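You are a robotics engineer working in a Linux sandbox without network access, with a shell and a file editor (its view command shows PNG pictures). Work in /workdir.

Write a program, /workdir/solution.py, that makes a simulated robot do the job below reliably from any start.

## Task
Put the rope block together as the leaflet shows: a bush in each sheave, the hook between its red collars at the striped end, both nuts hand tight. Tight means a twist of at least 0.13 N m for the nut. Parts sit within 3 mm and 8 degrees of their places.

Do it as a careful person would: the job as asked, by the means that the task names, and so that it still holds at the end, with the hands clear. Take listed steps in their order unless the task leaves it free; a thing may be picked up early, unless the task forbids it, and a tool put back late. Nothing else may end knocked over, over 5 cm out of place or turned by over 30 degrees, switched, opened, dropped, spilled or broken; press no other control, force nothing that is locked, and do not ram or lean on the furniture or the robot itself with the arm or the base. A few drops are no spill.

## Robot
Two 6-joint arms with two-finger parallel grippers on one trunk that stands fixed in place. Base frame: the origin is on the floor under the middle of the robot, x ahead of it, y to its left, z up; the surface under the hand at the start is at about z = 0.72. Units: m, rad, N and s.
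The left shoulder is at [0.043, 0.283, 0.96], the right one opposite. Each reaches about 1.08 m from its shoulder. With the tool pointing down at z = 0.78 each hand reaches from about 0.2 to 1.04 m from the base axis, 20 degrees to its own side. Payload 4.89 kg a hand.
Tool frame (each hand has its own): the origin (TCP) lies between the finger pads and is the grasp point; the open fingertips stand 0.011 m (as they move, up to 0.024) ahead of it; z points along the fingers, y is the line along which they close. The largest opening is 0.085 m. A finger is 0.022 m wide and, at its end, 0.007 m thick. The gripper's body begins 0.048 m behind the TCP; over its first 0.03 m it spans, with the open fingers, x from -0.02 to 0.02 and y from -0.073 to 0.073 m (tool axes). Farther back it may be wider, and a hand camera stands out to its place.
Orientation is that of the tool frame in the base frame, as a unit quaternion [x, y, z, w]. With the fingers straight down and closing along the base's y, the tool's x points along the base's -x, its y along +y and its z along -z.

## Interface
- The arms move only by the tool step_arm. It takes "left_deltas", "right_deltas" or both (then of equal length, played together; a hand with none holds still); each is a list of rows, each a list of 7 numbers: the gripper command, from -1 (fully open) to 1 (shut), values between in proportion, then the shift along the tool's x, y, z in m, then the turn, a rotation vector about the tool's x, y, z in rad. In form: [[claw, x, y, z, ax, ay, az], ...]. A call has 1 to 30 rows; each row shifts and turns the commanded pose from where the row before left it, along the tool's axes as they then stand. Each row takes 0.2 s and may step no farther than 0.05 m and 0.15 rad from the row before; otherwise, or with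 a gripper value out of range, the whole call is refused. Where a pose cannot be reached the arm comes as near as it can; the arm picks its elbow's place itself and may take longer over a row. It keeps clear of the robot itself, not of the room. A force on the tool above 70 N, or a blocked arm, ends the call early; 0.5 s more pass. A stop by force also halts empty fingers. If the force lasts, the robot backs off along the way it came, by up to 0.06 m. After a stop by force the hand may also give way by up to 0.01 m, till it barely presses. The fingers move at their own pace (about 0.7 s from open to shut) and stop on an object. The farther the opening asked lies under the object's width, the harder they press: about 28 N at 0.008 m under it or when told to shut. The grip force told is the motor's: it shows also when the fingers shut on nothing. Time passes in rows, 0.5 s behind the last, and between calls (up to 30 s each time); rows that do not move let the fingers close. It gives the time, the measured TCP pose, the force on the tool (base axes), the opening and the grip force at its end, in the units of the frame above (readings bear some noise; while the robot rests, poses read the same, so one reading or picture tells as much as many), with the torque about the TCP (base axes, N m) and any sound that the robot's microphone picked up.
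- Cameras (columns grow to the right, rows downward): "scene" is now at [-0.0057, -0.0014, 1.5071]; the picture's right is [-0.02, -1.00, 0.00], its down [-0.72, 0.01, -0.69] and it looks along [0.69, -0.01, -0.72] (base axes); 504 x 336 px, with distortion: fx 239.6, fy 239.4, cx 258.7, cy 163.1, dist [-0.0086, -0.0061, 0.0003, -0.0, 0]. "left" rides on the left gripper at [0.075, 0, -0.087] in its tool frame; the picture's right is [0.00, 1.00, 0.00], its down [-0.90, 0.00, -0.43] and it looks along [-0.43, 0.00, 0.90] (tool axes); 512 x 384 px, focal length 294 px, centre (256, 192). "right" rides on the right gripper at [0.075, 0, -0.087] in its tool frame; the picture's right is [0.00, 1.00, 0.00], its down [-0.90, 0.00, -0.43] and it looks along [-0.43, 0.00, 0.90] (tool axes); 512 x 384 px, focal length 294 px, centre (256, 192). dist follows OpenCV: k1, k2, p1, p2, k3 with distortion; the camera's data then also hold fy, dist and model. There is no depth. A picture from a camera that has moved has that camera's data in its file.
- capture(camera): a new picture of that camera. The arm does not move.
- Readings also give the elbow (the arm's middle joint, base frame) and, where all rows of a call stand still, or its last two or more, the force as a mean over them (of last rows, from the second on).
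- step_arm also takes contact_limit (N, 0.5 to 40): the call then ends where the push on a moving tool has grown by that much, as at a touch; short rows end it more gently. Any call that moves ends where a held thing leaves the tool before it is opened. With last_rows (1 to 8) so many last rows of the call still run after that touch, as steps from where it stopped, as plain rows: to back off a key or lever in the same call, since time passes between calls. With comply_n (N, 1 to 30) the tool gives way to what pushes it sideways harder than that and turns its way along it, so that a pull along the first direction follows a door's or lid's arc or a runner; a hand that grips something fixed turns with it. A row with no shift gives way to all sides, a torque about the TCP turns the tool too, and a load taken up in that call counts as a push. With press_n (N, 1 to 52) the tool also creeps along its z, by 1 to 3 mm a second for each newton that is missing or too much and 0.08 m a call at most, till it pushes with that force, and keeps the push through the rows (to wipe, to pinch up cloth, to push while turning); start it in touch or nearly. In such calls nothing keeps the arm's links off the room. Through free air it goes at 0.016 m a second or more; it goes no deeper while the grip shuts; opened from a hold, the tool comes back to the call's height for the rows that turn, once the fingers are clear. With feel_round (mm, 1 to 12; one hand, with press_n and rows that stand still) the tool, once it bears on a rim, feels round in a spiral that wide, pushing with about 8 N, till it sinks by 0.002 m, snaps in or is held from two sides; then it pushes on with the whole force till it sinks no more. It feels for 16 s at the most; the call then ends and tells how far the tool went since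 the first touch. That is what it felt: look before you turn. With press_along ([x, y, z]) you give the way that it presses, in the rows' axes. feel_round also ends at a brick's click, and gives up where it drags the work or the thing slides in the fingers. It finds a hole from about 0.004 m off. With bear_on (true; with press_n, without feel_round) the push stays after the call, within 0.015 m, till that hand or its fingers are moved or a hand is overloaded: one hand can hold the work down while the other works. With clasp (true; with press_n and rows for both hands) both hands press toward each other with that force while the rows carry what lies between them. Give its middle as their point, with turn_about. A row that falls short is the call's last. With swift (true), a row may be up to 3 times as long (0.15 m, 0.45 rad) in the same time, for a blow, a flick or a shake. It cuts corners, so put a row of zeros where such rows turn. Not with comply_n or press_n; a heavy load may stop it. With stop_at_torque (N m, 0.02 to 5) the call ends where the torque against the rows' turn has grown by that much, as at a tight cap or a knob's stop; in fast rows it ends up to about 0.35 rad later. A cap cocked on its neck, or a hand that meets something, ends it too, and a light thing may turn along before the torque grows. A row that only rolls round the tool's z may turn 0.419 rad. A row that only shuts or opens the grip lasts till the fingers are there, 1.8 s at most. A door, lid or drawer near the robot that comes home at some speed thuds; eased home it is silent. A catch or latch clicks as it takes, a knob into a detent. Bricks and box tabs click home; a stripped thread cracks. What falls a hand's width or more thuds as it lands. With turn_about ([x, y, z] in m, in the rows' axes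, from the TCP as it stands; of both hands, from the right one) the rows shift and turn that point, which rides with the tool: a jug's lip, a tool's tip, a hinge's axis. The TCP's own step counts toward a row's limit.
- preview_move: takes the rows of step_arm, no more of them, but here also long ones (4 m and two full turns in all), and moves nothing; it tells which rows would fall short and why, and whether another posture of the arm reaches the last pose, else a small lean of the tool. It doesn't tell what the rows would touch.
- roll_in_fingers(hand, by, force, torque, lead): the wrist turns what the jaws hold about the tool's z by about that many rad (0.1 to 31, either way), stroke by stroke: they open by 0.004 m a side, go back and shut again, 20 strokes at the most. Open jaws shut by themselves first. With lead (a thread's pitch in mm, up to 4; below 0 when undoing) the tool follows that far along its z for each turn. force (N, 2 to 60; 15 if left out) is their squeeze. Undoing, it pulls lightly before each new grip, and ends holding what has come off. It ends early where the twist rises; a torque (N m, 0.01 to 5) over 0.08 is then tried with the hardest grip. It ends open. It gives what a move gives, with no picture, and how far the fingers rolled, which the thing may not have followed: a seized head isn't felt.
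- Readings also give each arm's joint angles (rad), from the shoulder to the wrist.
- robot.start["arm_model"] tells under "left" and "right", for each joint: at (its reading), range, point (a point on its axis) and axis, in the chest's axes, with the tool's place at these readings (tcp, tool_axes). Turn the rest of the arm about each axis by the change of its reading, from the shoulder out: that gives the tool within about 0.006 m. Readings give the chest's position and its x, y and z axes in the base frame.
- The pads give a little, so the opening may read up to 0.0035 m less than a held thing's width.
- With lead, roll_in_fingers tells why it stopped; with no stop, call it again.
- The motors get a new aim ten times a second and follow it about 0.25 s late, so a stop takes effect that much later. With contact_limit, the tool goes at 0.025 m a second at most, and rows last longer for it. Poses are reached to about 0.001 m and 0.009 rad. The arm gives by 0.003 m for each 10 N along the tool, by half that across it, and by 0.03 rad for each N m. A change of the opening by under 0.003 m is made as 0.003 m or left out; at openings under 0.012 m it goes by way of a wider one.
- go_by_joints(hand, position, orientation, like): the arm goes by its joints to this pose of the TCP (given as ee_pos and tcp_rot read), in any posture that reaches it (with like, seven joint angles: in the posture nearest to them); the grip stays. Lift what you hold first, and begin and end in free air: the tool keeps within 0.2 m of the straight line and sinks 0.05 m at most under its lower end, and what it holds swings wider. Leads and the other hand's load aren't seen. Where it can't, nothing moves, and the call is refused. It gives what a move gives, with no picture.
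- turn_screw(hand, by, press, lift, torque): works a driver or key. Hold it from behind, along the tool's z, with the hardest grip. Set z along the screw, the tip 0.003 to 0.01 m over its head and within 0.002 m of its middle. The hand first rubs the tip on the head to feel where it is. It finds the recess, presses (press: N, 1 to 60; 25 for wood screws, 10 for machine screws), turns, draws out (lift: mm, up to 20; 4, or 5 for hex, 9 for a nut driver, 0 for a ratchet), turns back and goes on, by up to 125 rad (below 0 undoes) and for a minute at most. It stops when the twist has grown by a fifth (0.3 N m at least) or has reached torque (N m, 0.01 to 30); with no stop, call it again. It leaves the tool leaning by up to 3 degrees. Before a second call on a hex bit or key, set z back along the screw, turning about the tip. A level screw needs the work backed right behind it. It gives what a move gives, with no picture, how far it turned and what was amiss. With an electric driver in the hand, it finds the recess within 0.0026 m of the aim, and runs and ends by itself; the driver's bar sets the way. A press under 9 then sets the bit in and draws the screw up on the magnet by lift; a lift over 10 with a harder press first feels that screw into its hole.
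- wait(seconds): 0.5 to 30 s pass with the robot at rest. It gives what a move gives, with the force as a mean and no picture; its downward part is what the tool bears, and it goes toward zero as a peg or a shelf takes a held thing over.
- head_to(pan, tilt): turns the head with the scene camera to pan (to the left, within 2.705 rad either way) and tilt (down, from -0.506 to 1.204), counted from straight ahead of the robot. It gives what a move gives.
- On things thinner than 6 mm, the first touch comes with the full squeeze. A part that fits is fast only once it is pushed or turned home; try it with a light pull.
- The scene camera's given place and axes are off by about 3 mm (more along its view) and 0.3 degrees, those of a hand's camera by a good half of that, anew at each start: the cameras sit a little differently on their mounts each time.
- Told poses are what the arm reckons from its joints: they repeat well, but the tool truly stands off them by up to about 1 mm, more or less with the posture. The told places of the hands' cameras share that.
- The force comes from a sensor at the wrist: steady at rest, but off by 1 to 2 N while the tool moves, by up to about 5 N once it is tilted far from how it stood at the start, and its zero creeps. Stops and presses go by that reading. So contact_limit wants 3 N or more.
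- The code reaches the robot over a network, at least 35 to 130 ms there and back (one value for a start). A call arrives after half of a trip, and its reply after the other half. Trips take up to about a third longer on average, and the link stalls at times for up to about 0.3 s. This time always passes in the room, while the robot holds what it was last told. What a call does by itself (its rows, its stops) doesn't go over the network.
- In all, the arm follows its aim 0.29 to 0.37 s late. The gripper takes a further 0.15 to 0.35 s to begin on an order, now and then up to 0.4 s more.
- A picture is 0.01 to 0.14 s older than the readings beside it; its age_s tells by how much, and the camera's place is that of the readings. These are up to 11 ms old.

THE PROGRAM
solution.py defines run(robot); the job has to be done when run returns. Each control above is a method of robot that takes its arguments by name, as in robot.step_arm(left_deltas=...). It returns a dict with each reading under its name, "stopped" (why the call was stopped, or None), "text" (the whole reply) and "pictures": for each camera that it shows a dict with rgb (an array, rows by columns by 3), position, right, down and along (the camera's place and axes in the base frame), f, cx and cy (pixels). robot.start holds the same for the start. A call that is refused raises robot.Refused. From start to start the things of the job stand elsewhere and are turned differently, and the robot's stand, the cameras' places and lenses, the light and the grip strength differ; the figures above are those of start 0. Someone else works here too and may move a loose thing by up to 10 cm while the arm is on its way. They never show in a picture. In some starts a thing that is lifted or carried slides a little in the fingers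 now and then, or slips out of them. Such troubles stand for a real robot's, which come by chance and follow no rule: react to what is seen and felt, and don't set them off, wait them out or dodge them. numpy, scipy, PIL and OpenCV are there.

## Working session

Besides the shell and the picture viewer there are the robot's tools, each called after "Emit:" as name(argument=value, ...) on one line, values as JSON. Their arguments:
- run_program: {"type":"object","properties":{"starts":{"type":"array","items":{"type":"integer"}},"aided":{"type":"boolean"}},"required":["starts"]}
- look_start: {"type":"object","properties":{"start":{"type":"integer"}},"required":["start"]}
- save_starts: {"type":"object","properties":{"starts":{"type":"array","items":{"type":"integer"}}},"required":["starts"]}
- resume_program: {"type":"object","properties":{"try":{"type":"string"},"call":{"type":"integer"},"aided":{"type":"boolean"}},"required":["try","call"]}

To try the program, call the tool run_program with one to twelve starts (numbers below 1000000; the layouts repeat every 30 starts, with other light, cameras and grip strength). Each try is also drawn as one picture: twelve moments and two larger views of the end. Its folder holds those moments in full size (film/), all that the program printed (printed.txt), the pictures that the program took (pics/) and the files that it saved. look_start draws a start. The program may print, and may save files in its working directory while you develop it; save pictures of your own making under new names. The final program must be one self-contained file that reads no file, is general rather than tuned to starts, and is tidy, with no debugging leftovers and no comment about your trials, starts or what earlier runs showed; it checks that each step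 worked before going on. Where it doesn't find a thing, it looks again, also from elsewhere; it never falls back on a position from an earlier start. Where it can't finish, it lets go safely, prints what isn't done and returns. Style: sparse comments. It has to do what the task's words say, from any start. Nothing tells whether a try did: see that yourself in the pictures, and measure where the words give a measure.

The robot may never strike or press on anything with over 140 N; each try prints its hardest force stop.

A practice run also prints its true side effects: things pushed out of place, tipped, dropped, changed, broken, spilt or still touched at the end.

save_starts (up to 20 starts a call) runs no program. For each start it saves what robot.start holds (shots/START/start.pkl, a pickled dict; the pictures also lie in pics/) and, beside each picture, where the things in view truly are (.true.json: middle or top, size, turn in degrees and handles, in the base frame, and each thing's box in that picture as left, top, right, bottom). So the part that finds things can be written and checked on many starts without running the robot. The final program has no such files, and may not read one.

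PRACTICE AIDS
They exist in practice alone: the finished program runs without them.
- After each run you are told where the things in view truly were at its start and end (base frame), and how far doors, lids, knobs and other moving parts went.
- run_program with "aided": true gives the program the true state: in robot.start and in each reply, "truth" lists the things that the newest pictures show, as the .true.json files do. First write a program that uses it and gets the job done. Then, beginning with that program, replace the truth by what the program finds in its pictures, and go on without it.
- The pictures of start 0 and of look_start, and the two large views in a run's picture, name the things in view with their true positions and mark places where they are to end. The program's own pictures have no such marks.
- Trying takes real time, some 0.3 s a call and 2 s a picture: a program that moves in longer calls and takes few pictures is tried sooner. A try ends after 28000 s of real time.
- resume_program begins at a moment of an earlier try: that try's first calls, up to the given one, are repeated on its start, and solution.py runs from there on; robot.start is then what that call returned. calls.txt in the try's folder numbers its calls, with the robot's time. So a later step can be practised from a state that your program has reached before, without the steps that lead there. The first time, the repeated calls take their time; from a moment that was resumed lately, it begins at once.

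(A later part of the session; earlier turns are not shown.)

View /workdir/dev/m.png

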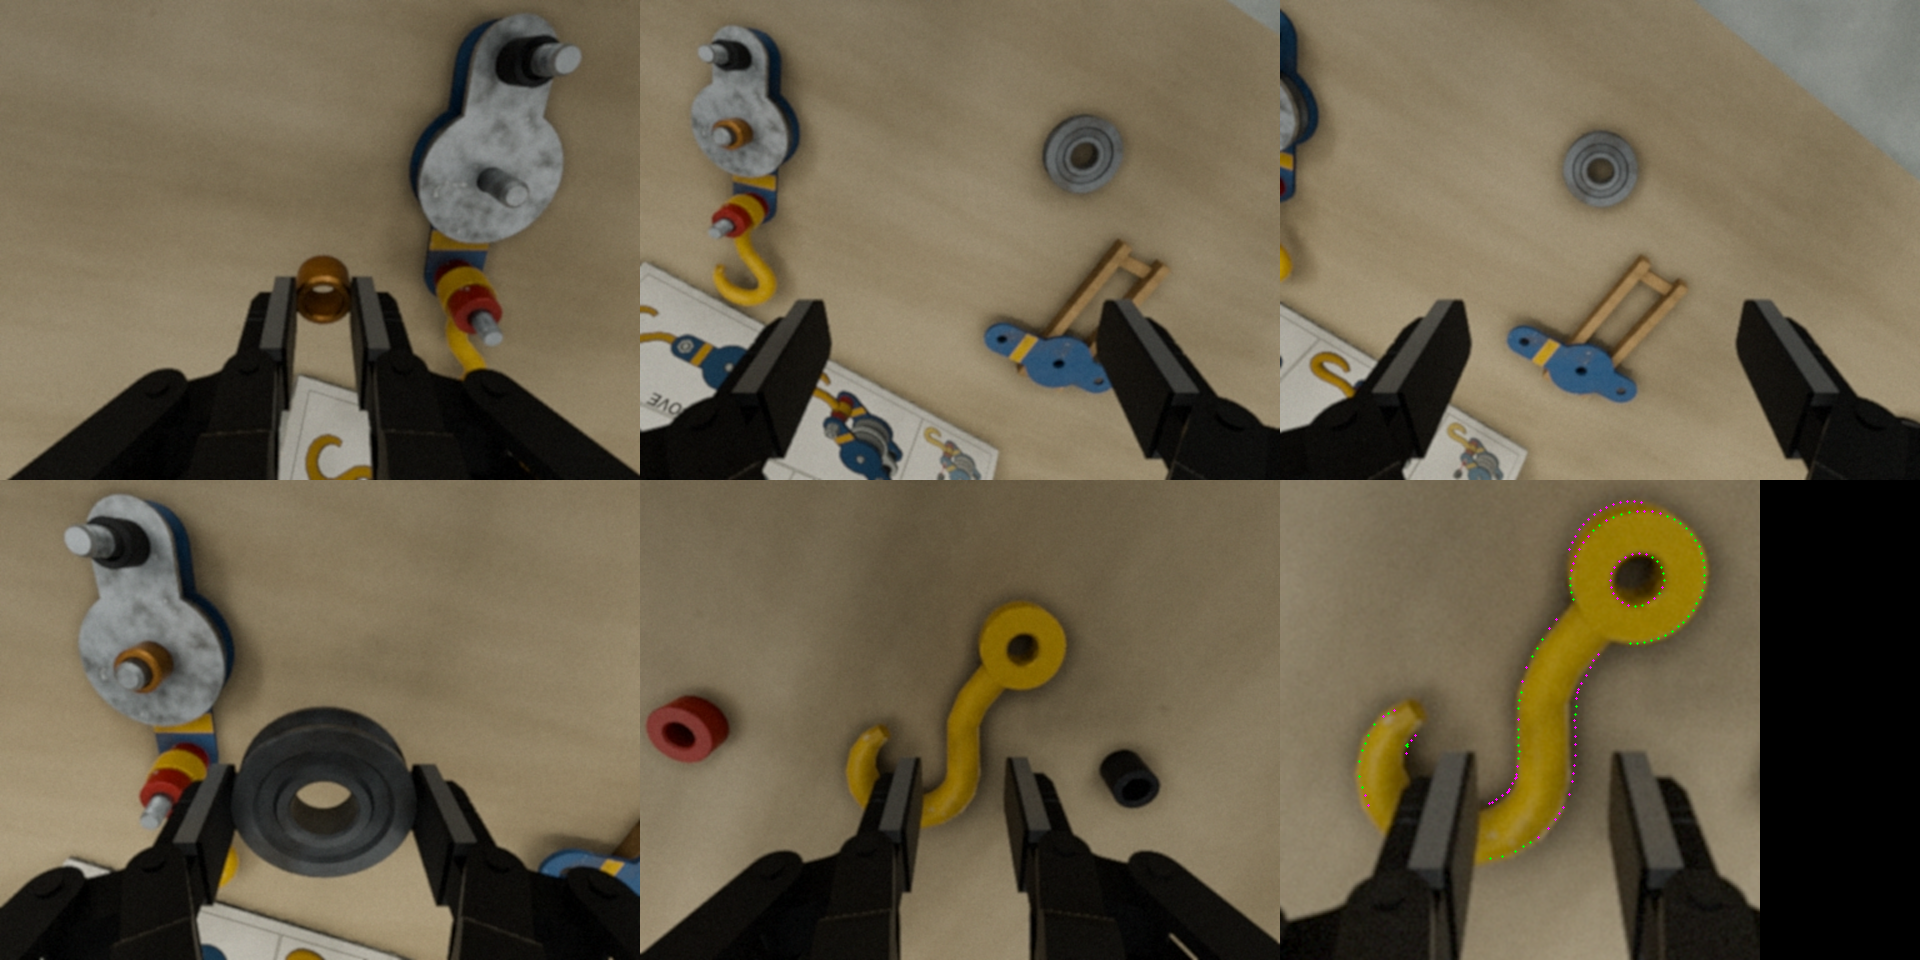

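```bash
cd /workdir/dev; ls; wc -l p*.py dbg.py; cat p1_shapes.py
```

```text
a.png
base.py
build.sh
dbg.py
e1.py
e2.py
e3.py
e4.py
last.sh
lay.py
m.png
mont.py
old
p1_shapes.py
p2_vision.py
p3_hand.py
p4_task.py
reach.py
t.py
tdet.py
tplan.py
util.py
vz.py
  255 p1_shapes.py
  314 p2_vision.py
  171 p3_hand.py
  553 p4_task.py
   96 dbg.py
 1389 total
"""Assembles the two-sheave rope block in the order of its leaflet."""
import itertools

import cv2
import numpy as np
from scipy import ndimage
from scipy.optimize import least_squares
from scipy.spatial.transform import Rotation

MM = 0.001
UP = np.array([0.0, 0.0, 1.0])


# ---------------------------------------------------------------- poses

def pose(position=(0, 0, 0), yaw=0.0, turn=None):
    T = np.eye(4)
    T[:3, :3] = Rotation.from_rotvec((0, 0, yaw) if turn is None else turn).as_matrix()
    T[:3, 3] = position
    return T


def carry(T, points):
    return np.asarray(points) @ T[:3, :3].T + T[:3, 3]


def shifted(T, by):
    return pose(by) @ T


def at_height(T, z):
    return shifted(T, (z - T[2, 3]) * UP)


def yaw_of(T):
    return np.arctan2(T[1, 0], T[0, 0])


def tilt_of(T):
    return np.arccos(np.clip(abs(T[2, 2]), 0, 1))


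def wrap(angle, period=2 * np.pi):
    return (angle + period / 2) % period - period / 2


def unit(v):
    return v / np.maximum(np.linalg.norm(v, axis=-1, keepdims=True), 1e-12)


def apart(A, B):
    return np.linalg.norm(A[:2, 3] - B[:2, 3])


def tool_down(position, yaw=0.0, lean=0.0):
    """Fingers down; at yaw 0 the camera is on the robot's side and looks ahead."""
    return pose(position, yaw) @ np.diag([-1.0, 1, -1, 1]) @ pose(turn=(0, lean, 0))


def tool_yaw(T):
    return np.arctan2(-T[0, 1], T[1, 1])


inv = np.linalg.inv


# ---------------------------------------------------------------- the parts

class Shape:
    """A flat part in its own frame: bars (x0, x1, radius) less bores (x, radius), in mm."""

    def __init__(self, name, colour, height, bars, bores=(), period=0.0, rings=(), bevel=0.0):
        self.name, self.colour, self.period = name, colour, period
        self.height, self.bevel = height * MM, bevel * MM
        self.bars = np.array(bars, float) * MM
        self.bores = np.array(bores, float).reshape(-1, 2) * MM
        self.rings = np.array(rings, float) * MM
        self.width = self.pinch = 2 * self.bars[0, 2]
        self.handle = np.eye(4)
        self.pins, self.stripe, self.tube = (), None, None

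    def body(self, xy):
        x, y = xy[..., 0], xy[..., 1]
        return np.min([np.hypot(x - np.clip(x, a, b), y) - r for a, b, r in self.bars], axis=0)

    def outside(self, xy):
        """Distance from the outline, below 0 within it."""
        d = self.body(xy)
        if self.tube is not None:
            to_tube = np.linalg.norm(xy[..., None, :] - self.tube[:, :2], axis=-1)
            d = np.minimum(d, (to_tube - self.tube[:, 2]).min(-1))
        return d

    def distance(self, points):
        """Roughly how far points are from the part and from all that is under it."""
        d = np.maximum(self.outside(points[:, :2]), points[:, 2] - self.height)
        for x, r, top in self.pins:
            d = np.minimum(d, np.maximum(np.hypot(points[:, 0] - x, points[:, 1]) - r, points[:, 2] - top))
        return d

    def prepare(self):
        grid = np.stack(np.meshgrid(np.arange(-90, 115, 0.5), np.arange(-50, 50, 0.5)), -1) * MM
        depth = self.outside(grid)
        solid = grid[depth < 0]
        self.area, self.middle = len(solid) * 0.25 * MM ** 2, np.append(solid.mean(0), 0)
        self.reach = np.linalg.norm(solid, axis=1).max()
        face = depth < -(0.8 * MM if self.area < 1e-3 else 2 * MM)
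        for x, r in self.bores:
            face &= np.hypot(grid[..., 0] - x, grid[..., 1]) > r + 0.9 * MM
        if self.stripe is not None:
            face &= np.abs(grid[..., 0] - self.stripe.mean()) > 8 * MM
        pick = np.random.default_rng(0).choice
        self.face = pick(grid[face], 120, replace=False)
        self.around = pick(grid[(depth > 3 * MM) & (depth < 7 * MM)], 120, replace=False)
        self.rim, self.normal = self.outline()
        return self

    def outline(self):
        rim, normal = [], []
        for a, b, r in self.bars:
            p, n = circle(0, r)
            p[:, 0] += np.where(n[:, 0] > 0, b, a)
            rim.append(p), normal.append(n)
            for side in (-1, 1):
                x = np.arange(a + MM, b, 1.5 * MM)
                rim.append(np.c_[x, 0 * x + side * r]), normal.append(np.c_[0 * x, 0 * x + side])
        rim, normal = np.vstack(rim), np.vstack(normal)
        keep = self.outside(rim + 1.5 * MM * normal) > 1.45 * MM
        return rim[keep], normal[keep]

    def edges(self, eye):
        """Points on the edges that a camera at eye can see, with their tangents."""
        points, tangents = [], []

        def add(xy, z, normal):
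            points.append(np.c_[xy, np.zeros(len(xy)) + z])
            tangents.append(np.c_[-normal[:, 1], normal[:, 0], np.zeros(len(xy))])

        def add_flanks(x, r, z):
            away = np.arccos(min(1.0, r / max(np.hypot(eye[0] - x, eye[1]), 1e-6)))
            for angle in np.arctan2(eye[1], eye[0] - x) + np.array([-away, away]):
                if away > 1.0:
                    points.append(np.c_[0 * z + x + r * np.cos(angle), 0 * z + r * np.sin(angle), z])
                    tangents.append(np.tile(UP, (len(z), 1)))

        top = self.height - self.bevel if eye[2] > self.height / 2 else self.bevel
        add(self.rim, top, self.normal)
        facing = (unit(eye - np.append(self.rim, np.zeros((len(self.rim), 1)), 1))[:, :2]
                  * self.normal).sum(1) * self.height > 1.2 * MM
        add(self.rim[facing], self.height - top, self.normal[facing])
        for x, r in [*([] if self.pins else self.bores), *((0, r) for r in self.rings)]:
            p, n = circle(x, r)
            add(p, top, n)
        if self.stripe is not None:
            y = np.arange(-14, 15, 2) * MM
            for x in self.stripe:
                add(np.c_[0 * y + x, y], top, np.c_[0 * y + 1, 0 * y])
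        if self.tube is not None:
            line = np.c_[self.tube[:, :2], np.full(len(self.tube), self.height / 2)]
            along = unit(np.gradient(line, axis=0))
            across = unit(np.cross(along, eye - line)) * self.tube[:, 2:]
            for side in (-1, 1):
                points.append((line + side * across)[3:-1]), tangents.append(along[3:-1])
        if not self.period and not len(self.rings):
            add_flanks(0, self.width / 2, np.arange(1.5 * MM, self.height - MM, MM))
        points, tangents = [np.vstack(points)], [np.vstack(tangents)]
        free = ~self.hides(points[0], eye, 1.5 * MM, body=False)
        points, tangents = [points[0][free]], [tangents[0][free]]
        for x, r, top in self.pins:
            p, n = circle(x, r - MM)
            add(p, top, n)
            add_flanks(x, r, np.arange(8 * MM, top - 2 * MM, 3 * MM))
        return np.vstack(points), np.vstack(tangents)

    def hides(self, points, eye, margin, body=True):
        """Which lines of sight from points to the eye pass through this part."""
        hidden = np.zeros(len(points), bool)
        sight = eye - points
        if body:
            rise = np.where(np.abs(sight[:, 2]) < 1e-6, 1e-6, sight[:, 2])
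            for z in np.linspace(0, self.height, 3 if self.height < 5 * MM else 7):
                share = (z - points[:, 2]) / rise
                hit = points[:, :2] + share[:, None] * sight[:, :2]
                hidden |= (share > 0.002) & (share < 1) & (self.outside(hit) < margin)
        for x, r, top in self.pins:
            flat = sight[:, :2]
            share = (((x, 0) - points[:, :2]) * flat).sum(1) / np.maximum((flat ** 2).sum(1), 1e-9)
            share = np.clip(share, 0, np.maximum((top - points[:, 2]) / sight[:, 2], 0))
            nearest = points[:, :2] + share[:, None] * flat
            hidden |= (share > 0) & (np.linalg.norm(nearest - (x, 0), axis=1) < r + margin)
        return hidden


class Hexagon(Shape):
    SIDES = np.array([(np.cos(a), np.sin(a)) for a in np.arange(6) * np.pi / 3])

    def body(self, xy):
        return (xy @ self.SIDES.T).max(-1) - self.width / 2

    def outline(self):
        steps = np.linspace(-0.22, 0.22, 6) * self.width
        rim = [n * self.width / 2 + s * np.array([-n[1], n[0]]) for n in self.SIDES for s in steps]
        return np.array(rim), np.repeat(self.SIDES, len(steps), axis=0)


def circle(x, r):
    count = max(24, int(2 * np.pi * r / (1.5 * MM)) // 4 * 4)
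    angles = (np.arange(count) + 0.5) * 2 * np.pi / count
    normal = np.c_[np.cos(angles), np.sin(angles)]
    return normal * r + (x, 0), normal


TURN = 2 * np.pi
PLAIN, AXLE, STRIPED = -50 * MM, 0.0, 66 * MM
PIN_TOP = {PLAIN: 60 * MM, AXLE: 48 * MM, STRIPED: 60 * MM}
CHEEK = [(0, 0, 33), (-50, 66, 17)], [(-50, 5.4), (0, 6.4), (66, 5.4)]

BACK = Shape('back cheek', 'blue', 4, *CHEEK, TURN)
FRONT = Shape('front cheek', 'blue', 4, *CHEEK, TURN)
PLATE = Shape('middle plate', 'grey', 4, [(0, 0, 33), (-50, 0, 17)], [(-50, 5.4), (0, 6.4)], TURN)
SHEAVE = Shape('sheave', 'grey', 16, [(0, 0, 28.5)], [(0, 10.4)], rings=(14.5, 21.5))
BUSH = Shape('bush', 'gold', 17, [(0, 0, 9.6)], [(0, 6.5)], bevel=0.8)
SPACER = Shape('spacer', 'black', 17, [(0, 0, 9)], [(0, 5.6)], bevel=0.6)
COLLAR = Shape('collar', 'red', 12, [(0, 0, 12)], [(0, 5.6)], bevel=0.6)
NUT = Hexagon('nut', 'grey', 11, [(0, 0, 8.5)], [(0, 5.2)], TURN / 6)
HOOK = Shape('hook', 'gold', 14, [(0, 0, 14)], [(0, 5.6)], TURN)
REST = Shape('plate rest', 'table', 14, [(-68, 68, 30)])

BACK.pins = [(x, 6 * MM if x == AXLE else 5 * MM, top) for x, top in PIN_TOP.items()]
BACK.stripe = FRONT.stripe = np.array([36, 48]) * MM
HOOK_LINE = np.array([
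    (12, 0, 6.3), (22, 0, 6.4), (32, 2, 6.7), (40, 7, 7), (48, 13.5, 7.2), (57, 19, 7.3),
    (66, 20.5, 7.3), (75, 18, 7.3), (83, 11, 7.2), (86, 0, 7), (84, -10, 6.6), (77, -18, 5.8),
    (68, -21, 4.8), (61, -19.5, 3.8)]) * MM
HOOK.tube = ndimage.zoom(HOOK_LINE, (4, 1), order=1)
HOOK.handle, HOOK.pinch = pose((45 * MM, 11 * MM, 0), np.radians(38)), 14.5 * MM
NUT.handle = pose(yaw=TURN / 12)
REST_UNDER = {FRONT: pose((-0.001, -0.05, 0), TURN / 4), PLATE: pose((-0.006, 0.05, 0), TURN / 4)}
for _shape in (BACK, FRONT, PLATE, SHEAVE, BUSH, SPACER, COLLAR, NUT, HOOK, REST):
    _shape.prepare()

# The leaflet's steps: the part, its pin, and the height of its seat over the table.
STEPS = [(shape, pin, seat * MM) for shape, pin, seat in (
    (COLLAR, STRIPED, 4), (SPACER, PLAIN, 4), (BUSH, AXLE, 4),
    (SHEAVE, AXLE, 4), (PLATE, AXLE, 21), (HOOK, STRIPED, 16),
    (COLLAR, STRIPED, 30), (SPACER, PLAIN, 25), (BUSH, AXLE, 25),
    (SHEAVE, AXLE, 25), (FRONT, AXLE, 42), (NUT, PLAIN, 46), (NUT, STRIPED, 46))]
HOOK_STEP = STEPS[5]


def fingertips(gap):
    """How far the fingertips stand ahead of the TCP at this opening."""
    return np.sqrt(0.057 ** 2 - ((gap - 0.0125) / 2) ** 2) - 0.0327
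```

```bash
cd /workdir/dev; cat p2_vision.py
```

```text
# ---------------------------------------------------------------- seeing

def ramp(value, low, high):
    return np.clip((value - low) / (high - low), 0, 1)


def sample(image, pixels):
    flat = pixels.reshape(-1, 2).astype(np.float32)
    padded = np.resize(flat, (len(flat) // 1024 + 1, 1024, 2))
    values = cv2.remap(image, padded, None, cv2.INTER_LINEAR)
    return values.reshape(-1, *image.shape[2:])[:len(flat)].reshape(pixels.shape[:-1] + image.shape[2:])


def told_place(picture):
    axes = np.array([picture[k] for k in ('right', 'down', 'along')], float).T
    return pose(picture['position'], turn=Rotation.from_matrix(axes).as_rotvec())


class Camera:
    """What a hand's camera can see from one place, past its own fingers."""

    def __init__(self, picture, place, tool, gap):
        self.f, self.centre = picture['f'], np.array([picture['cx'], picture['cy']]) - 0.5
        self.size = picture['rgb'].shape[:2]
        self.place, self.eye, self.tool = place, place[:3, 3], tool
        self.open_view = self.past_fingers(gap)

    def project(self, points, place=None):
        place = self.place if place is None else place
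        q = (points - place[:3, 3]) @ place[:3, :3]
        return self.centre + self.f * q[..., :2] / np.maximum(q[..., 2:], 0.01)

    def onto(self, pixels, z):
        xy = (np.asarray(pixels, float) - self.centre) / self.f
        ray = np.concatenate([xy, np.ones_like(xy[..., :1])], -1) @ self.place[:3, :3].T
        return self.eye + ray * (z - self.eye[2]) / np.minimum(ray[..., 2:], -0.05)

    def past_fingers(self, gap):
        mask = np.ones(self.size, np.uint8)
        inner, tip = gap / 2, fingertips(gap)
        solids = [[(11, inner, tip), (11, inner + 8 * MM, tip), (11, inner, tip - 0.04),
                   (8, inner + 0.015, tip - 0.01), (8, inner + 0.016, tip - 0.04)],
                  [(14, inner, tip - 0.04), (12, inner + 0.03, tip - 0.04),
                   (19, min(inner, 0.014), -0.06), (19, 0.075, -0.06), (12, 0.075, -0.045)]]
        for side in (-1, 1):
            for solid in solids:
                corners = [(s * x * MM, side * y, z) for x, y, z in solid for s in (-1, 1)]
                pixels = self.project(carry(self.tool, corners))
                cv2.fillConvexPoly(mask, cv2.convexHull(np.round(pixels).astype(np.int32)), 0)
        mask = cv2.erode(mask, np.ones((7, 7), np.uint8))
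        mask[:3] = mask[-10:] = mask[:, :3] = mask[:, -3:] = 0
        return mask.astype(np.float32)

    def visible(self, points, others=()):
        seen = sample(self.open_view, self.project(points)) > 0.99
        for shape, T in others:
            back = inv(T)
            seen &= ~shape.hides(carry(back, points), carry(back, self.eye), 1.5 * MM)
        return seen

    def edges(self, shape, T, others=()):
        """The model's visible edge points, their normals in the picture, and their share."""
        points, tangents = shape.edges(carry(inv(T), self.eye))
        seen = self.visible(carry(T, points), others)
        points, tangents = points[seen], tangents[seen]
        along = unit(self.project(carry(T, points + 1e-4 * tangents)) - self.project(carry(T, points)))
        return points, along[:, ::-1] * (1, -1), seen.mean()


class View(Camera):
    """A picture of a hand's camera, with its colours told from the table's."""

    def __init__(self, picture, mount, tool, gap, table):
        self.told, self.table = told_place(picture), table
        super().__init__(picture, self.told @ mount, tool, gap)
        self.rgb = np.asarray(picture['rgb'], np.float32)
        self.colours = self.classify()
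        logs = np.log(cv2.GaussianBlur(self.rgb, (0, 0), 0.6) + 30)
        light = logs.mean(2, keepdims=True)
        self.tones = np.dstack([light, 1.2 * (logs - light)]).astype(np.float32)

    def classify(self):
        logs = np.log(cv2.GaussianBlur(self.rgb, (0, 0), 0.8) + 8)
        tone = np.dstack([logs[..., 0] - logs[..., 1], logs[..., 2] - logs[..., 1], logs.mean(2)])
        rows, columns = self.size
        small = tone[2::4, 2::4]
        floor = self.onto(np.dstack(np.meshgrid(np.arange(2, columns, 4), np.arange(2, rows, 4))),
                          self.table)
        open_view = self.open_view[2::4, 2::4] > 0
        likely = open_view & (np.abs(floor[..., 0] - 0.7) < 0.22) & (np.abs(floor[..., 1]) < 0.62)
        seeds = small[likely if likely.sum() > 500 else open_view][:, :2]
        some = seeds[::max(1, len(seeds) // 300)]
        wood = some[np.argmax((np.abs(some[:, None] - some).sum(2) < 0.05).sum(1))]
        weight = (open_view & (np.abs(small[..., :2] - wood).sum(2) < 0.09)).astype(np.float32)
        overall = small[weight > 0].mean(0)
        local = ((cv2.GaussianBlur(small * weight[..., None], (0, 0), 8) + 0.02 * overall)
                 / (cv2.GaussianBlur(weight, (0, 0), 8)[..., None] + 0.02))
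        r, b, light = np.moveaxis(tone - cv2.resize(local, (columns, rows)), 2, 0)
        blue, red = ramp(b - r, 0.45, 0.6), ramp(r + 0.7 * np.minimum(b, 0), 0.2, 0.35)
        maps = {
            'blue': blue,
            'grey': ramp(b - r, 0.08, 0.15) * (1 - blue) * ramp(light, -1.0, -0.75),
            'red': red,
            'gold': ramp(r - b, 0.18, 0.32) * ramp(light, -1.7, -1.3) * (1 - red),
            'black': ramp(-light, 0.5, 0.8) * ramp(b - r, -0.12, -0.02) * (1 - blue),
            'table': (1 - ramp(np.abs(b - r), 0.08, 0.15)) * ramp(light, -1.0, -0.7)}
        return {name: (value * self.open_view).astype(np.float32) for name, value in maps.items()}

    def contrast(self, pixels, normals):
        along = normals[..., ::-1] * (0.7, -0.7)
        step = sum(sample(self.tones, pixels + 0.7 * normals + s * along)
                   - sample(self.tones, pixels - 0.7 * normals + s * along) for s in (-1, 1))
        return np.linalg.norm(step, axis=-1) / 2

    def nearest_edges(self, pixels, normals, span):
        """For each pixel the best edge along its normal: its offset and its strength."""
        offsets = np.arange(-span - 0.5, span + 0.51, 0.25)
        g = self.contrast(pixels[:, None] + offsets[:, None] * normals[:, None], normals[:, None])
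        g = ndimage.gaussian_filter1d(g, 1.2, axis=1)
        before, at, after = g[:, :-2], g[:, 1:-1], g[:, 2:]
        merit = ((at > before) & (at >= after)) * np.sqrt(at) * np.exp(-(offsets[1:-1] / span) ** 2)
        i, k = np.arange(len(g)), merit.argmax(1)
        bend = np.minimum(before[i, k] - 2 * at[i, k] + after[i, k], -1e-9)
        offset = offsets[k + 1] + np.clip(0.125 * (before[i, k] - after[i, k]) / bend, -0.2, 0.2)
        return offset, at[i, k] * (merit[i, k] > 0)

    def share(self, colour, xy, z, T, others=()):
        """How much of these points of a part shows this colour; None if few are in view."""
        points = carry(T, np.c_[xy, np.full(len(xy), z)])
        points = points[self.visible(points, others)]
        if len(points) < 0.15 * len(xy):
            return None
        return sample(self.colours[colour], self.project(points)).mean()


class Fit:
    """A part's model drawn onto a picture's edges.

    slack: how far the start may be off, along and about the part's own axes.
    """

    def __init__(self, view, shape, start, slack, others=(), spans=(3, 2, 1.5, 1.5)):
        self.view, self.shape, self.others = view, shape, others
        self.T, self.match, self.seen = start, 0.0, 0.0
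        slack, change = np.array(slack, float), np.zeros(6)
        slack[5] *= shape.period > 0

        def moved(c):
            return start @ pose(c[:3] * slack[:3], turn=c[3:] * slack[3:])

        for span in spans:
            points, normals, self.seen = view.edges(shape, moved(change), others)
            if len(points) < 12:
                return
            pixels = view.project(carry(moved(change), points))
            offset, strength = view.nearest_edges(pixels, normals, span)
            found = pixels + offset[:, None] * normals
            trust = ramp(strength, 0.02, 0.1)

            def misses(c):
                return ((view.project(carry(moved(c), points)) - found) * normals).sum(1)

            for _ in range(3):
                miss = misses(change)
                slope = np.array([misses(change + 1e-3 * e) - miss for e in np.eye(6)]).T / 1e-3
                weight = trust / (1 + (miss / (span / 3)) ** 2)
                change = change - np.linalg.solve(slope.T * weight @ slope + np.eye(6),
                                                  slope.T * weight @ miss + change)
        self.T = moved(change)
        close = (np.abs(misses(change)) < 1.0) * trust
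        self.match = close.mean()
        self.pairs = points, found, normals, close

    def colour(self):
        top = self.shape.height * (carry(inv(self.T), self.view.eye)[2] > 0)
        return self.view.share(self.shape.colour, self.shape.face, top, self.T, self.others) or 0.0


def search(view, shape, starts, radius, others=(), axes=((1, 0, 0), (0, 1, 0))):
    """The shift of one of these poses whose edges fall best on the picture's."""
    best, best_score = starts[0], -1.0
    step = max(0.9 * np.linalg.norm(starts[0][:3, 3] - view.eye) / view.f, radius / 12)
    line = np.arange(-round(radius / step), round(radius / step) + 1) * step
    shifts = np.dstack(np.meshgrid(line, line)).reshape(-1, 2) @ np.array(axes, float)
    for T in starts:
        points, normals, _ = view.edges(shape, T, others)
        if len(points) < 12:
            continue
        thin = slice(None, None, 1 + len(points) // 130)
        pixels = view.project(carry(T, points[thin]) + shifts[:, None])
        scores = np.minimum(view.contrast(pixels, normals[thin]), 0.2).mean(1)
        if scores.max() > best_score:
            best, best_score = shifted(T, shifts[scores.argmax()]), scores.max()
    return best


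def yaws_by_colour(view, shape, middle, z):
    """The pose of a long part that best covers its colour near this blob."""
    line = np.arange(-4, 5) * 5 * MM
    shifts = np.dstack(np.meshgrid(line, line, [0.0])).reshape(-1, 3)
    own = view.colours[shape.colour]
    groups = [(shape.face[:60], own, 1.0), (shape.around[:60], own, -1.0)]
    if shape.stripe is not None:
        band = np.array([(shape.stripe.mean(), y * MM) for y in range(-12, 13, 6)])
        groups.append((band, view.colours['gold'], 0.3))
    best, best_score = None, -np.inf
    for yaw in np.arange(0, TURN, TURN / 48):
        T = pose((*middle[:2], z), yaw) @ pose(-shape.middle)
        scores = 0
        for xy, colour, sign in groups:
            points = carry(T, np.c_[xy, np.full(len(xy), 0.7 * shape.height)]) + shifts[:, None]
            scores = scores + sign * sample(colour, view.project(points)).mean(1)
        if scores.max() > best_score:
            best, best_score = shifted(T, shifts[scores.argmax()]), scores.max()
    return best


def lying_flat(height=1.0 * MM):
    return 5 * MM, 5 * MM, height, 1e-4, 1e-4, 0.2


def settle(view, shape, T, radius, others=(), spread=0.07, slack=lying_flat()):
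    """Fits a part that lies flat within radius of this pose."""
    if not shape.period:
        turns = [0.0]
    elif shape is NUT:
        turns = np.arange(-3, 3) * TURN / 36
    else:
        turns = np.arange(-round(spread / 0.023), round(spread / 0.023) + 1) * 0.023
    starts = [T @ pose(shape.middle, turn) @ pose(-shape.middle) for turn in turns]
    return Fit(view, shape, search(view, shape, starts, radius, others), slack, others)


def blobs(view, colour, z, least, most):
    """Where patches of this colour lie, if their area on the level z is within bounds."""
    mask = (view.colours[colour] > 0.5).astype(np.uint8)
    mask = cv2.morphologyEx(mask, cv2.MORPH_CLOSE, np.ones((3, 3), np.uint8))
    _, _, stats, centres = cv2.connectedComponentsWithStats(mask)
    for stat, centre in zip(stats[1:], centres[1:]):
        at, right, below = view.onto(centre + np.array([(0, 0), (1, 0), (0, 1)]), z)
        if least < stat[4] * abs(np.cross(right - at, below - at)[2]) < most:
            yield at


def detect(view, shape, others=(), near=None, within=np.inf):
    """All parts of one kind that lie flat in this view, the best fit first."""
    levels = [view.table + REST.height, view.table] if shape in (FRONT, PLATE) else [view.table]
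    most = 1.6 * shape.area + 1.6 * shape.width * shape.height
    if shape.period == TURN:
        most *= 1.6
    fits = []
    for at in blobs(view, shape.colour, levels[0] + shape.height / 2, 0.25 * shape.area, most):
        if not (0.35 < at[0] < 1.05 and abs(at[1]) < 0.72):
            continue
        if near is not None and np.linalg.norm(at[:2] - near[:2]) > within:
            continue
        if not view.visible(at[None] - UP * shape.height / 2, others)[0]:
            continue
        tries = []
        for z in levels:
            T = pose((at[0], at[1], z))
            if shape.period == TURN:
                T = yaws_by_colour(view, shape, at, z)
            tries.append(settle(view, shape, T, 6 * MM + 0.1 * shape.width * (not shape.period), others))
        fit = max(tries, key=lambda f: f.match)
        if genuine(fit) and all(apart(fit.T, f.T) > shape.width / 2 for f in fits):
            fits.append(fit)
    return sorted(fits, key=lambda f: -f.match)


def genuine(fit):
    view, shape = fit.view, fit.shape
    if fit.match < 0.5 or fit.seen < 0.6 or fit.colour() < 0.4:
        return False
    on_table = view.share('table', shape.around, view.table - fit.T[2, 3], fit.T,
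                          [*fit.others, (shape, fit.T)])
    if on_table is not None and on_table < 0.4:
        return False
    if shape in (BACK, FRONT):
        pins = pin_share(view, fit.T)
        return pins is not None and (pins > 0.3) == (shape is BACK)
    return True


def pin_share(view, T):
    """How far pins are seen to stand on a cheek at this pose."""
    points = [(x, 0, z) for x, top in PIN_TOP.items() for z in np.linspace(0.6, 0.97, 6) * top]
    points = carry(shifted(T, (0, 0, view.table - T[2, 3])), points)
    points = points[view.visible(points)]
    return sample(view.colours['grey'], view.project(points)).mean() if len(points) > 8 else None


def overlap(a, b):
    """Whether two things, each with a shape and a pose T, claim the same place."""
    if a.shape.area < b.shape.area:
        a, b = b, a
    points = carry(inv(a.T) @ b.T, np.c_[b.shape.face, np.zeros(len(b.shape.face))])
    return (a.shape.outside(points[:, :2]) < MM).mean() > 0.4


def detect_all(view, shapes, others=()):
    """The parts of these kinds in a view; of two that claim one place the better is kept."""
    fits = [fit for shape in shapes for fit in detect(view, shape, others)]
    kept = []
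    for fit in sorted(fits, key=lambda f: -(f.match * f.colour() + 0.3 * (f.shape.area > 7e-4))):
        if any(overlap(fit, k) for k in kept):
            continue
        if not view.visible(carry(fit.T, [fit.shape.middle + UP * fit.shape.height]),
                            [(k.shape, k.T) for k in kept if k.shape is BACK])[0]:
            continue
        kept.append(fit)
    return kept
```

```bash
cd /workdir/dev; cat p3_hand.py
```

```text
# ---------------------------------------------------------------- moving

class Trouble(Exception):
    """A step did not go as meant and has to be looked at again."""


def hand_points(gap):
    """Points on the hand's outside in the tool frame."""
    inner, tip = gap / 2, fingertips(gap)
    points = []
    for back, half, thick in ((0, 11, 7.5), (12, 11, 13), (28, 11, 16), (40, 15, 28), (55, 19, 38)):
        points += [(x * half * MM, side * (inner + y * thick * MM), tip - back * MM)
                   for x in (-1, 0, 1) for y in (0, 0.5, 1) for side in (-1, 1)]
    for angle in np.arange(12) * TURN / 12:
        c, s = np.cos(angle), np.sin(angle)
        points += [(0.038 * c, 0.074 * s, -0.07), (0.075 + 0.03 * c, 0.03 * s, -0.078),
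                   (0.075 + 0.03 * c, 0.03 * s, -0.11), (0.045 * c, 0.045 * s, -0.15),
                   (0.06 * c, 0.06 * s, -0.23)]
    return np.array(points)


class Hand:
    WIDEST = 0.085

    def __init__(self, rig, side):
        self.rig, self.side = rig, side
        model = rig.now['arm_model'][side]
        self.shoulder = np.array(model['point'][0]) + rig.now['chest position']
        self.picture = rig.now['pictures'][side]
        self.aim, self.opening = self.tool, self.WIDEST
        self.camera = inv(self.tool) @ told_place(self.picture)
        self.mount, self.calibrated = np.eye(4), False
        self.table = 0.72
        self.load, self.held = None, np.eye(4)

    def reading(self, name):
        return self.rig.now[f'{self.side}_{name}']

    @property
    def tool(self):
        return pose(self.reading('ee_pos'), turn=Rotation.from_quat(self.reading('tcp_rot')).as_rotvec())

    @property
    def gap(self):
        return self.reading('finger_gap')

    def bearing(self, position):
        """The direction of the arm's plane when the tool is at this position."""
        x, y = position[:2] - self.shoulder[:2]
        return np.arctan2(y, x) + np.sign(self.shoulder[1]) * np.arcsin(0.134 / max(np.hypot(x, y), 0.2))

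    def twist(self, T):
        """How far the wrist is turned from its middle at this tool pose."""
        return wrap(tool_yaw(T) - self.bearing(T[:3, 3]))

    def heading(self, T):
        return self.bearing(T[:3, 3]) + self.twist(T)

    def spare(self, T):
        """How much reach is left at this tool pose; below 0 it is out of reach."""
        wrist = carry(T, (0, 0, -0.242)) - self.shoulder
        out = np.sqrt(max(wrist[0] ** 2 + wrist[1] ** 2 - 0.134 ** 2, 0)) - 0.1
        return min(0.8 - np.hypot(out, wrist[2]), 0.3 * (2.85 - abs(self.twist(T))))

    def play(self, rows, **limits):
        claw = float(np.clip(1 - 2 * self.opening / self.WIDEST, -1, 1))
        rows = [[claw, *map(float, row)] for row in rows]
        for i in range(0, len(rows), 30):
            stopped = self.rig.call('step_arm', **{f'{self.side}_deltas': rows[i:i + 30]}, **limits)
            if stopped:
                return stopped
        return None

    def between(self, start, goal, count):
        """Poses on the straight way; the yaw never passes the wrist's end stop."""
        yaws = self.heading(start), self.heading(goal)
        leans = [Rotation.from_matrix((inv(tool_down(T[:3, 3], yaw)) @ T)[:3, :3]).as_rotvec()
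                 for T, yaw in zip((start, goal), yaws)]
        return [tool_down(start[:3, 3] + s * (goal[:3, 3] - start[:3, 3]), yaws[0] + s * (yaws[1] - yaws[0]))
                @ pose(turn=leans[0] + s * (leans[1] - leans[0])) for s in np.linspace(0, 1, count + 1)]

    def move(self, goal, step=0.04, turn_step=0.13, **limits):
        """Goes straight to a pose; tells why it stopped, if it did."""
        start, way = self.aim, goal[:3, 3] - self.aim[:3, 3]
        length = np.linalg.norm(way)
        turn = sum(np.linalg.norm(row[3:]) for row in rows_along(self.between(start, goal, 8)))
        path = self.between(start, goal, int(max(length / step, turn / turn_step)) + 1)
        stopped = self.play(rows_along(path), **limits)
        if stopped and turn < 0.02 and 'contact_limit' in limits:
            self.aim = shifted(start, way * ((self.tool - start)[:3, 3] @ way) / max(length, 1e-6) ** 2)
        elif stopped:
            self.aim = self.tool
        else:
            self.aim = goal
            self.reckon(0.7 if length > 0.05 else 0.0 if limits else 0.3)
        return stopped

    def reckon(self, gain):
        """Draws the pose that the arm is thought to aim at toward the measured one."""
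        off = inv(self.aim) @ self.tool
        turn = Rotation.from_matrix(off[:3, :3]).as_rotvec()
        if np.linalg.norm(turn) > 0.03 or np.linalg.norm(off[:3, 3]) > 4 * MM:
            self.aim = self.tool
        else:
            self.aim = self.aim @ pose(gain * off[:3, 3], turn=0.4 * gain * turn)

    def go(self, goal, step=0.04):
        stopped = self.move(goal, step)
        self.check_load()
        if stopped or np.linalg.norm((self.tool - goal)[:3, 3]) > 0.01:
            raise Trouble(f'the {self.side} hand did not get there ({stopped})')

    def lower(self, z, step=4 * MM, force=4.0):
        """Goes down to the height z; True if it touches something on the way."""
        stopped = self.move(at_height(self.aim, z), step, contact_limit=force)
        self.check_load()
        return stopped is not None

    def feel_down(self):
        """Feels round for a hole from a rim, and pushes on lightly."""
        self.play(np.zeros((2, 6)), press_n=6.0, feel_round=2.5)
        self.aim = self.tool
        self.check_load()

    def check_load(self):
        if self.load and self.gap < self.load.pinch - 5 * MM:
            name, self.load = self.load.name, None
            raise Trouble(f'the {name} slipped out of the fingers')

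    def open_to(self, width):
        width = min(width, self.WIDEST)
        if abs(width - self.opening) > 1e-6:
            self.opening = width
            self.play([np.zeros(6)])

    def look(self):
        self.rig.call('capture', camera=self.side)
        self.picture = self.rig.now['pictures'][self.side]
        tool = told_place(self.picture) @ inv(self.camera)
        return View(self.picture, self.mount, tool, self.gap, self.table)

    def would_see(self, tool):
        return Camera(self.picture, tool @ self.camera @ self.mount, tool, self.gap)

    def facing(self, point, yaw, height, lean=0.0, slope=-0.2):
        """The tool pose whose camera is this high over a point and has it in the upper picture."""
        T = tool_down((0, 0, 0), yaw, lean)
        camera = T @ self.camera
        ray = camera[:3, :3] @ (0, slope, 1)
        return shifted(T, point + ray * height / ray[2] - camera[:3, 3])


def rows_along(path):
    steps = [inv(a) @ b for a, b in zip(path, path[1:])]
    return [np.append(T[:3, 3], Rotation.from_matrix(T[:3, :3]).as_rotvec()) for T in steps]


class Rig:
    def __init__(self, robot):
        self.robot, self.now = robot, dict(robot.start)
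        self.hands = [Hand(self, side) for side in ('left', 'right')]

    def call(self, control, **arguments):
        try:
            reply = getattr(self.robot, control)(**arguments)
        except self.robot.Refused as refusal:
            raise Trouble(f'{control} was refused ({refusal})') from refusal
        self.now.update(reply)
        return reply.get('stopped')
```

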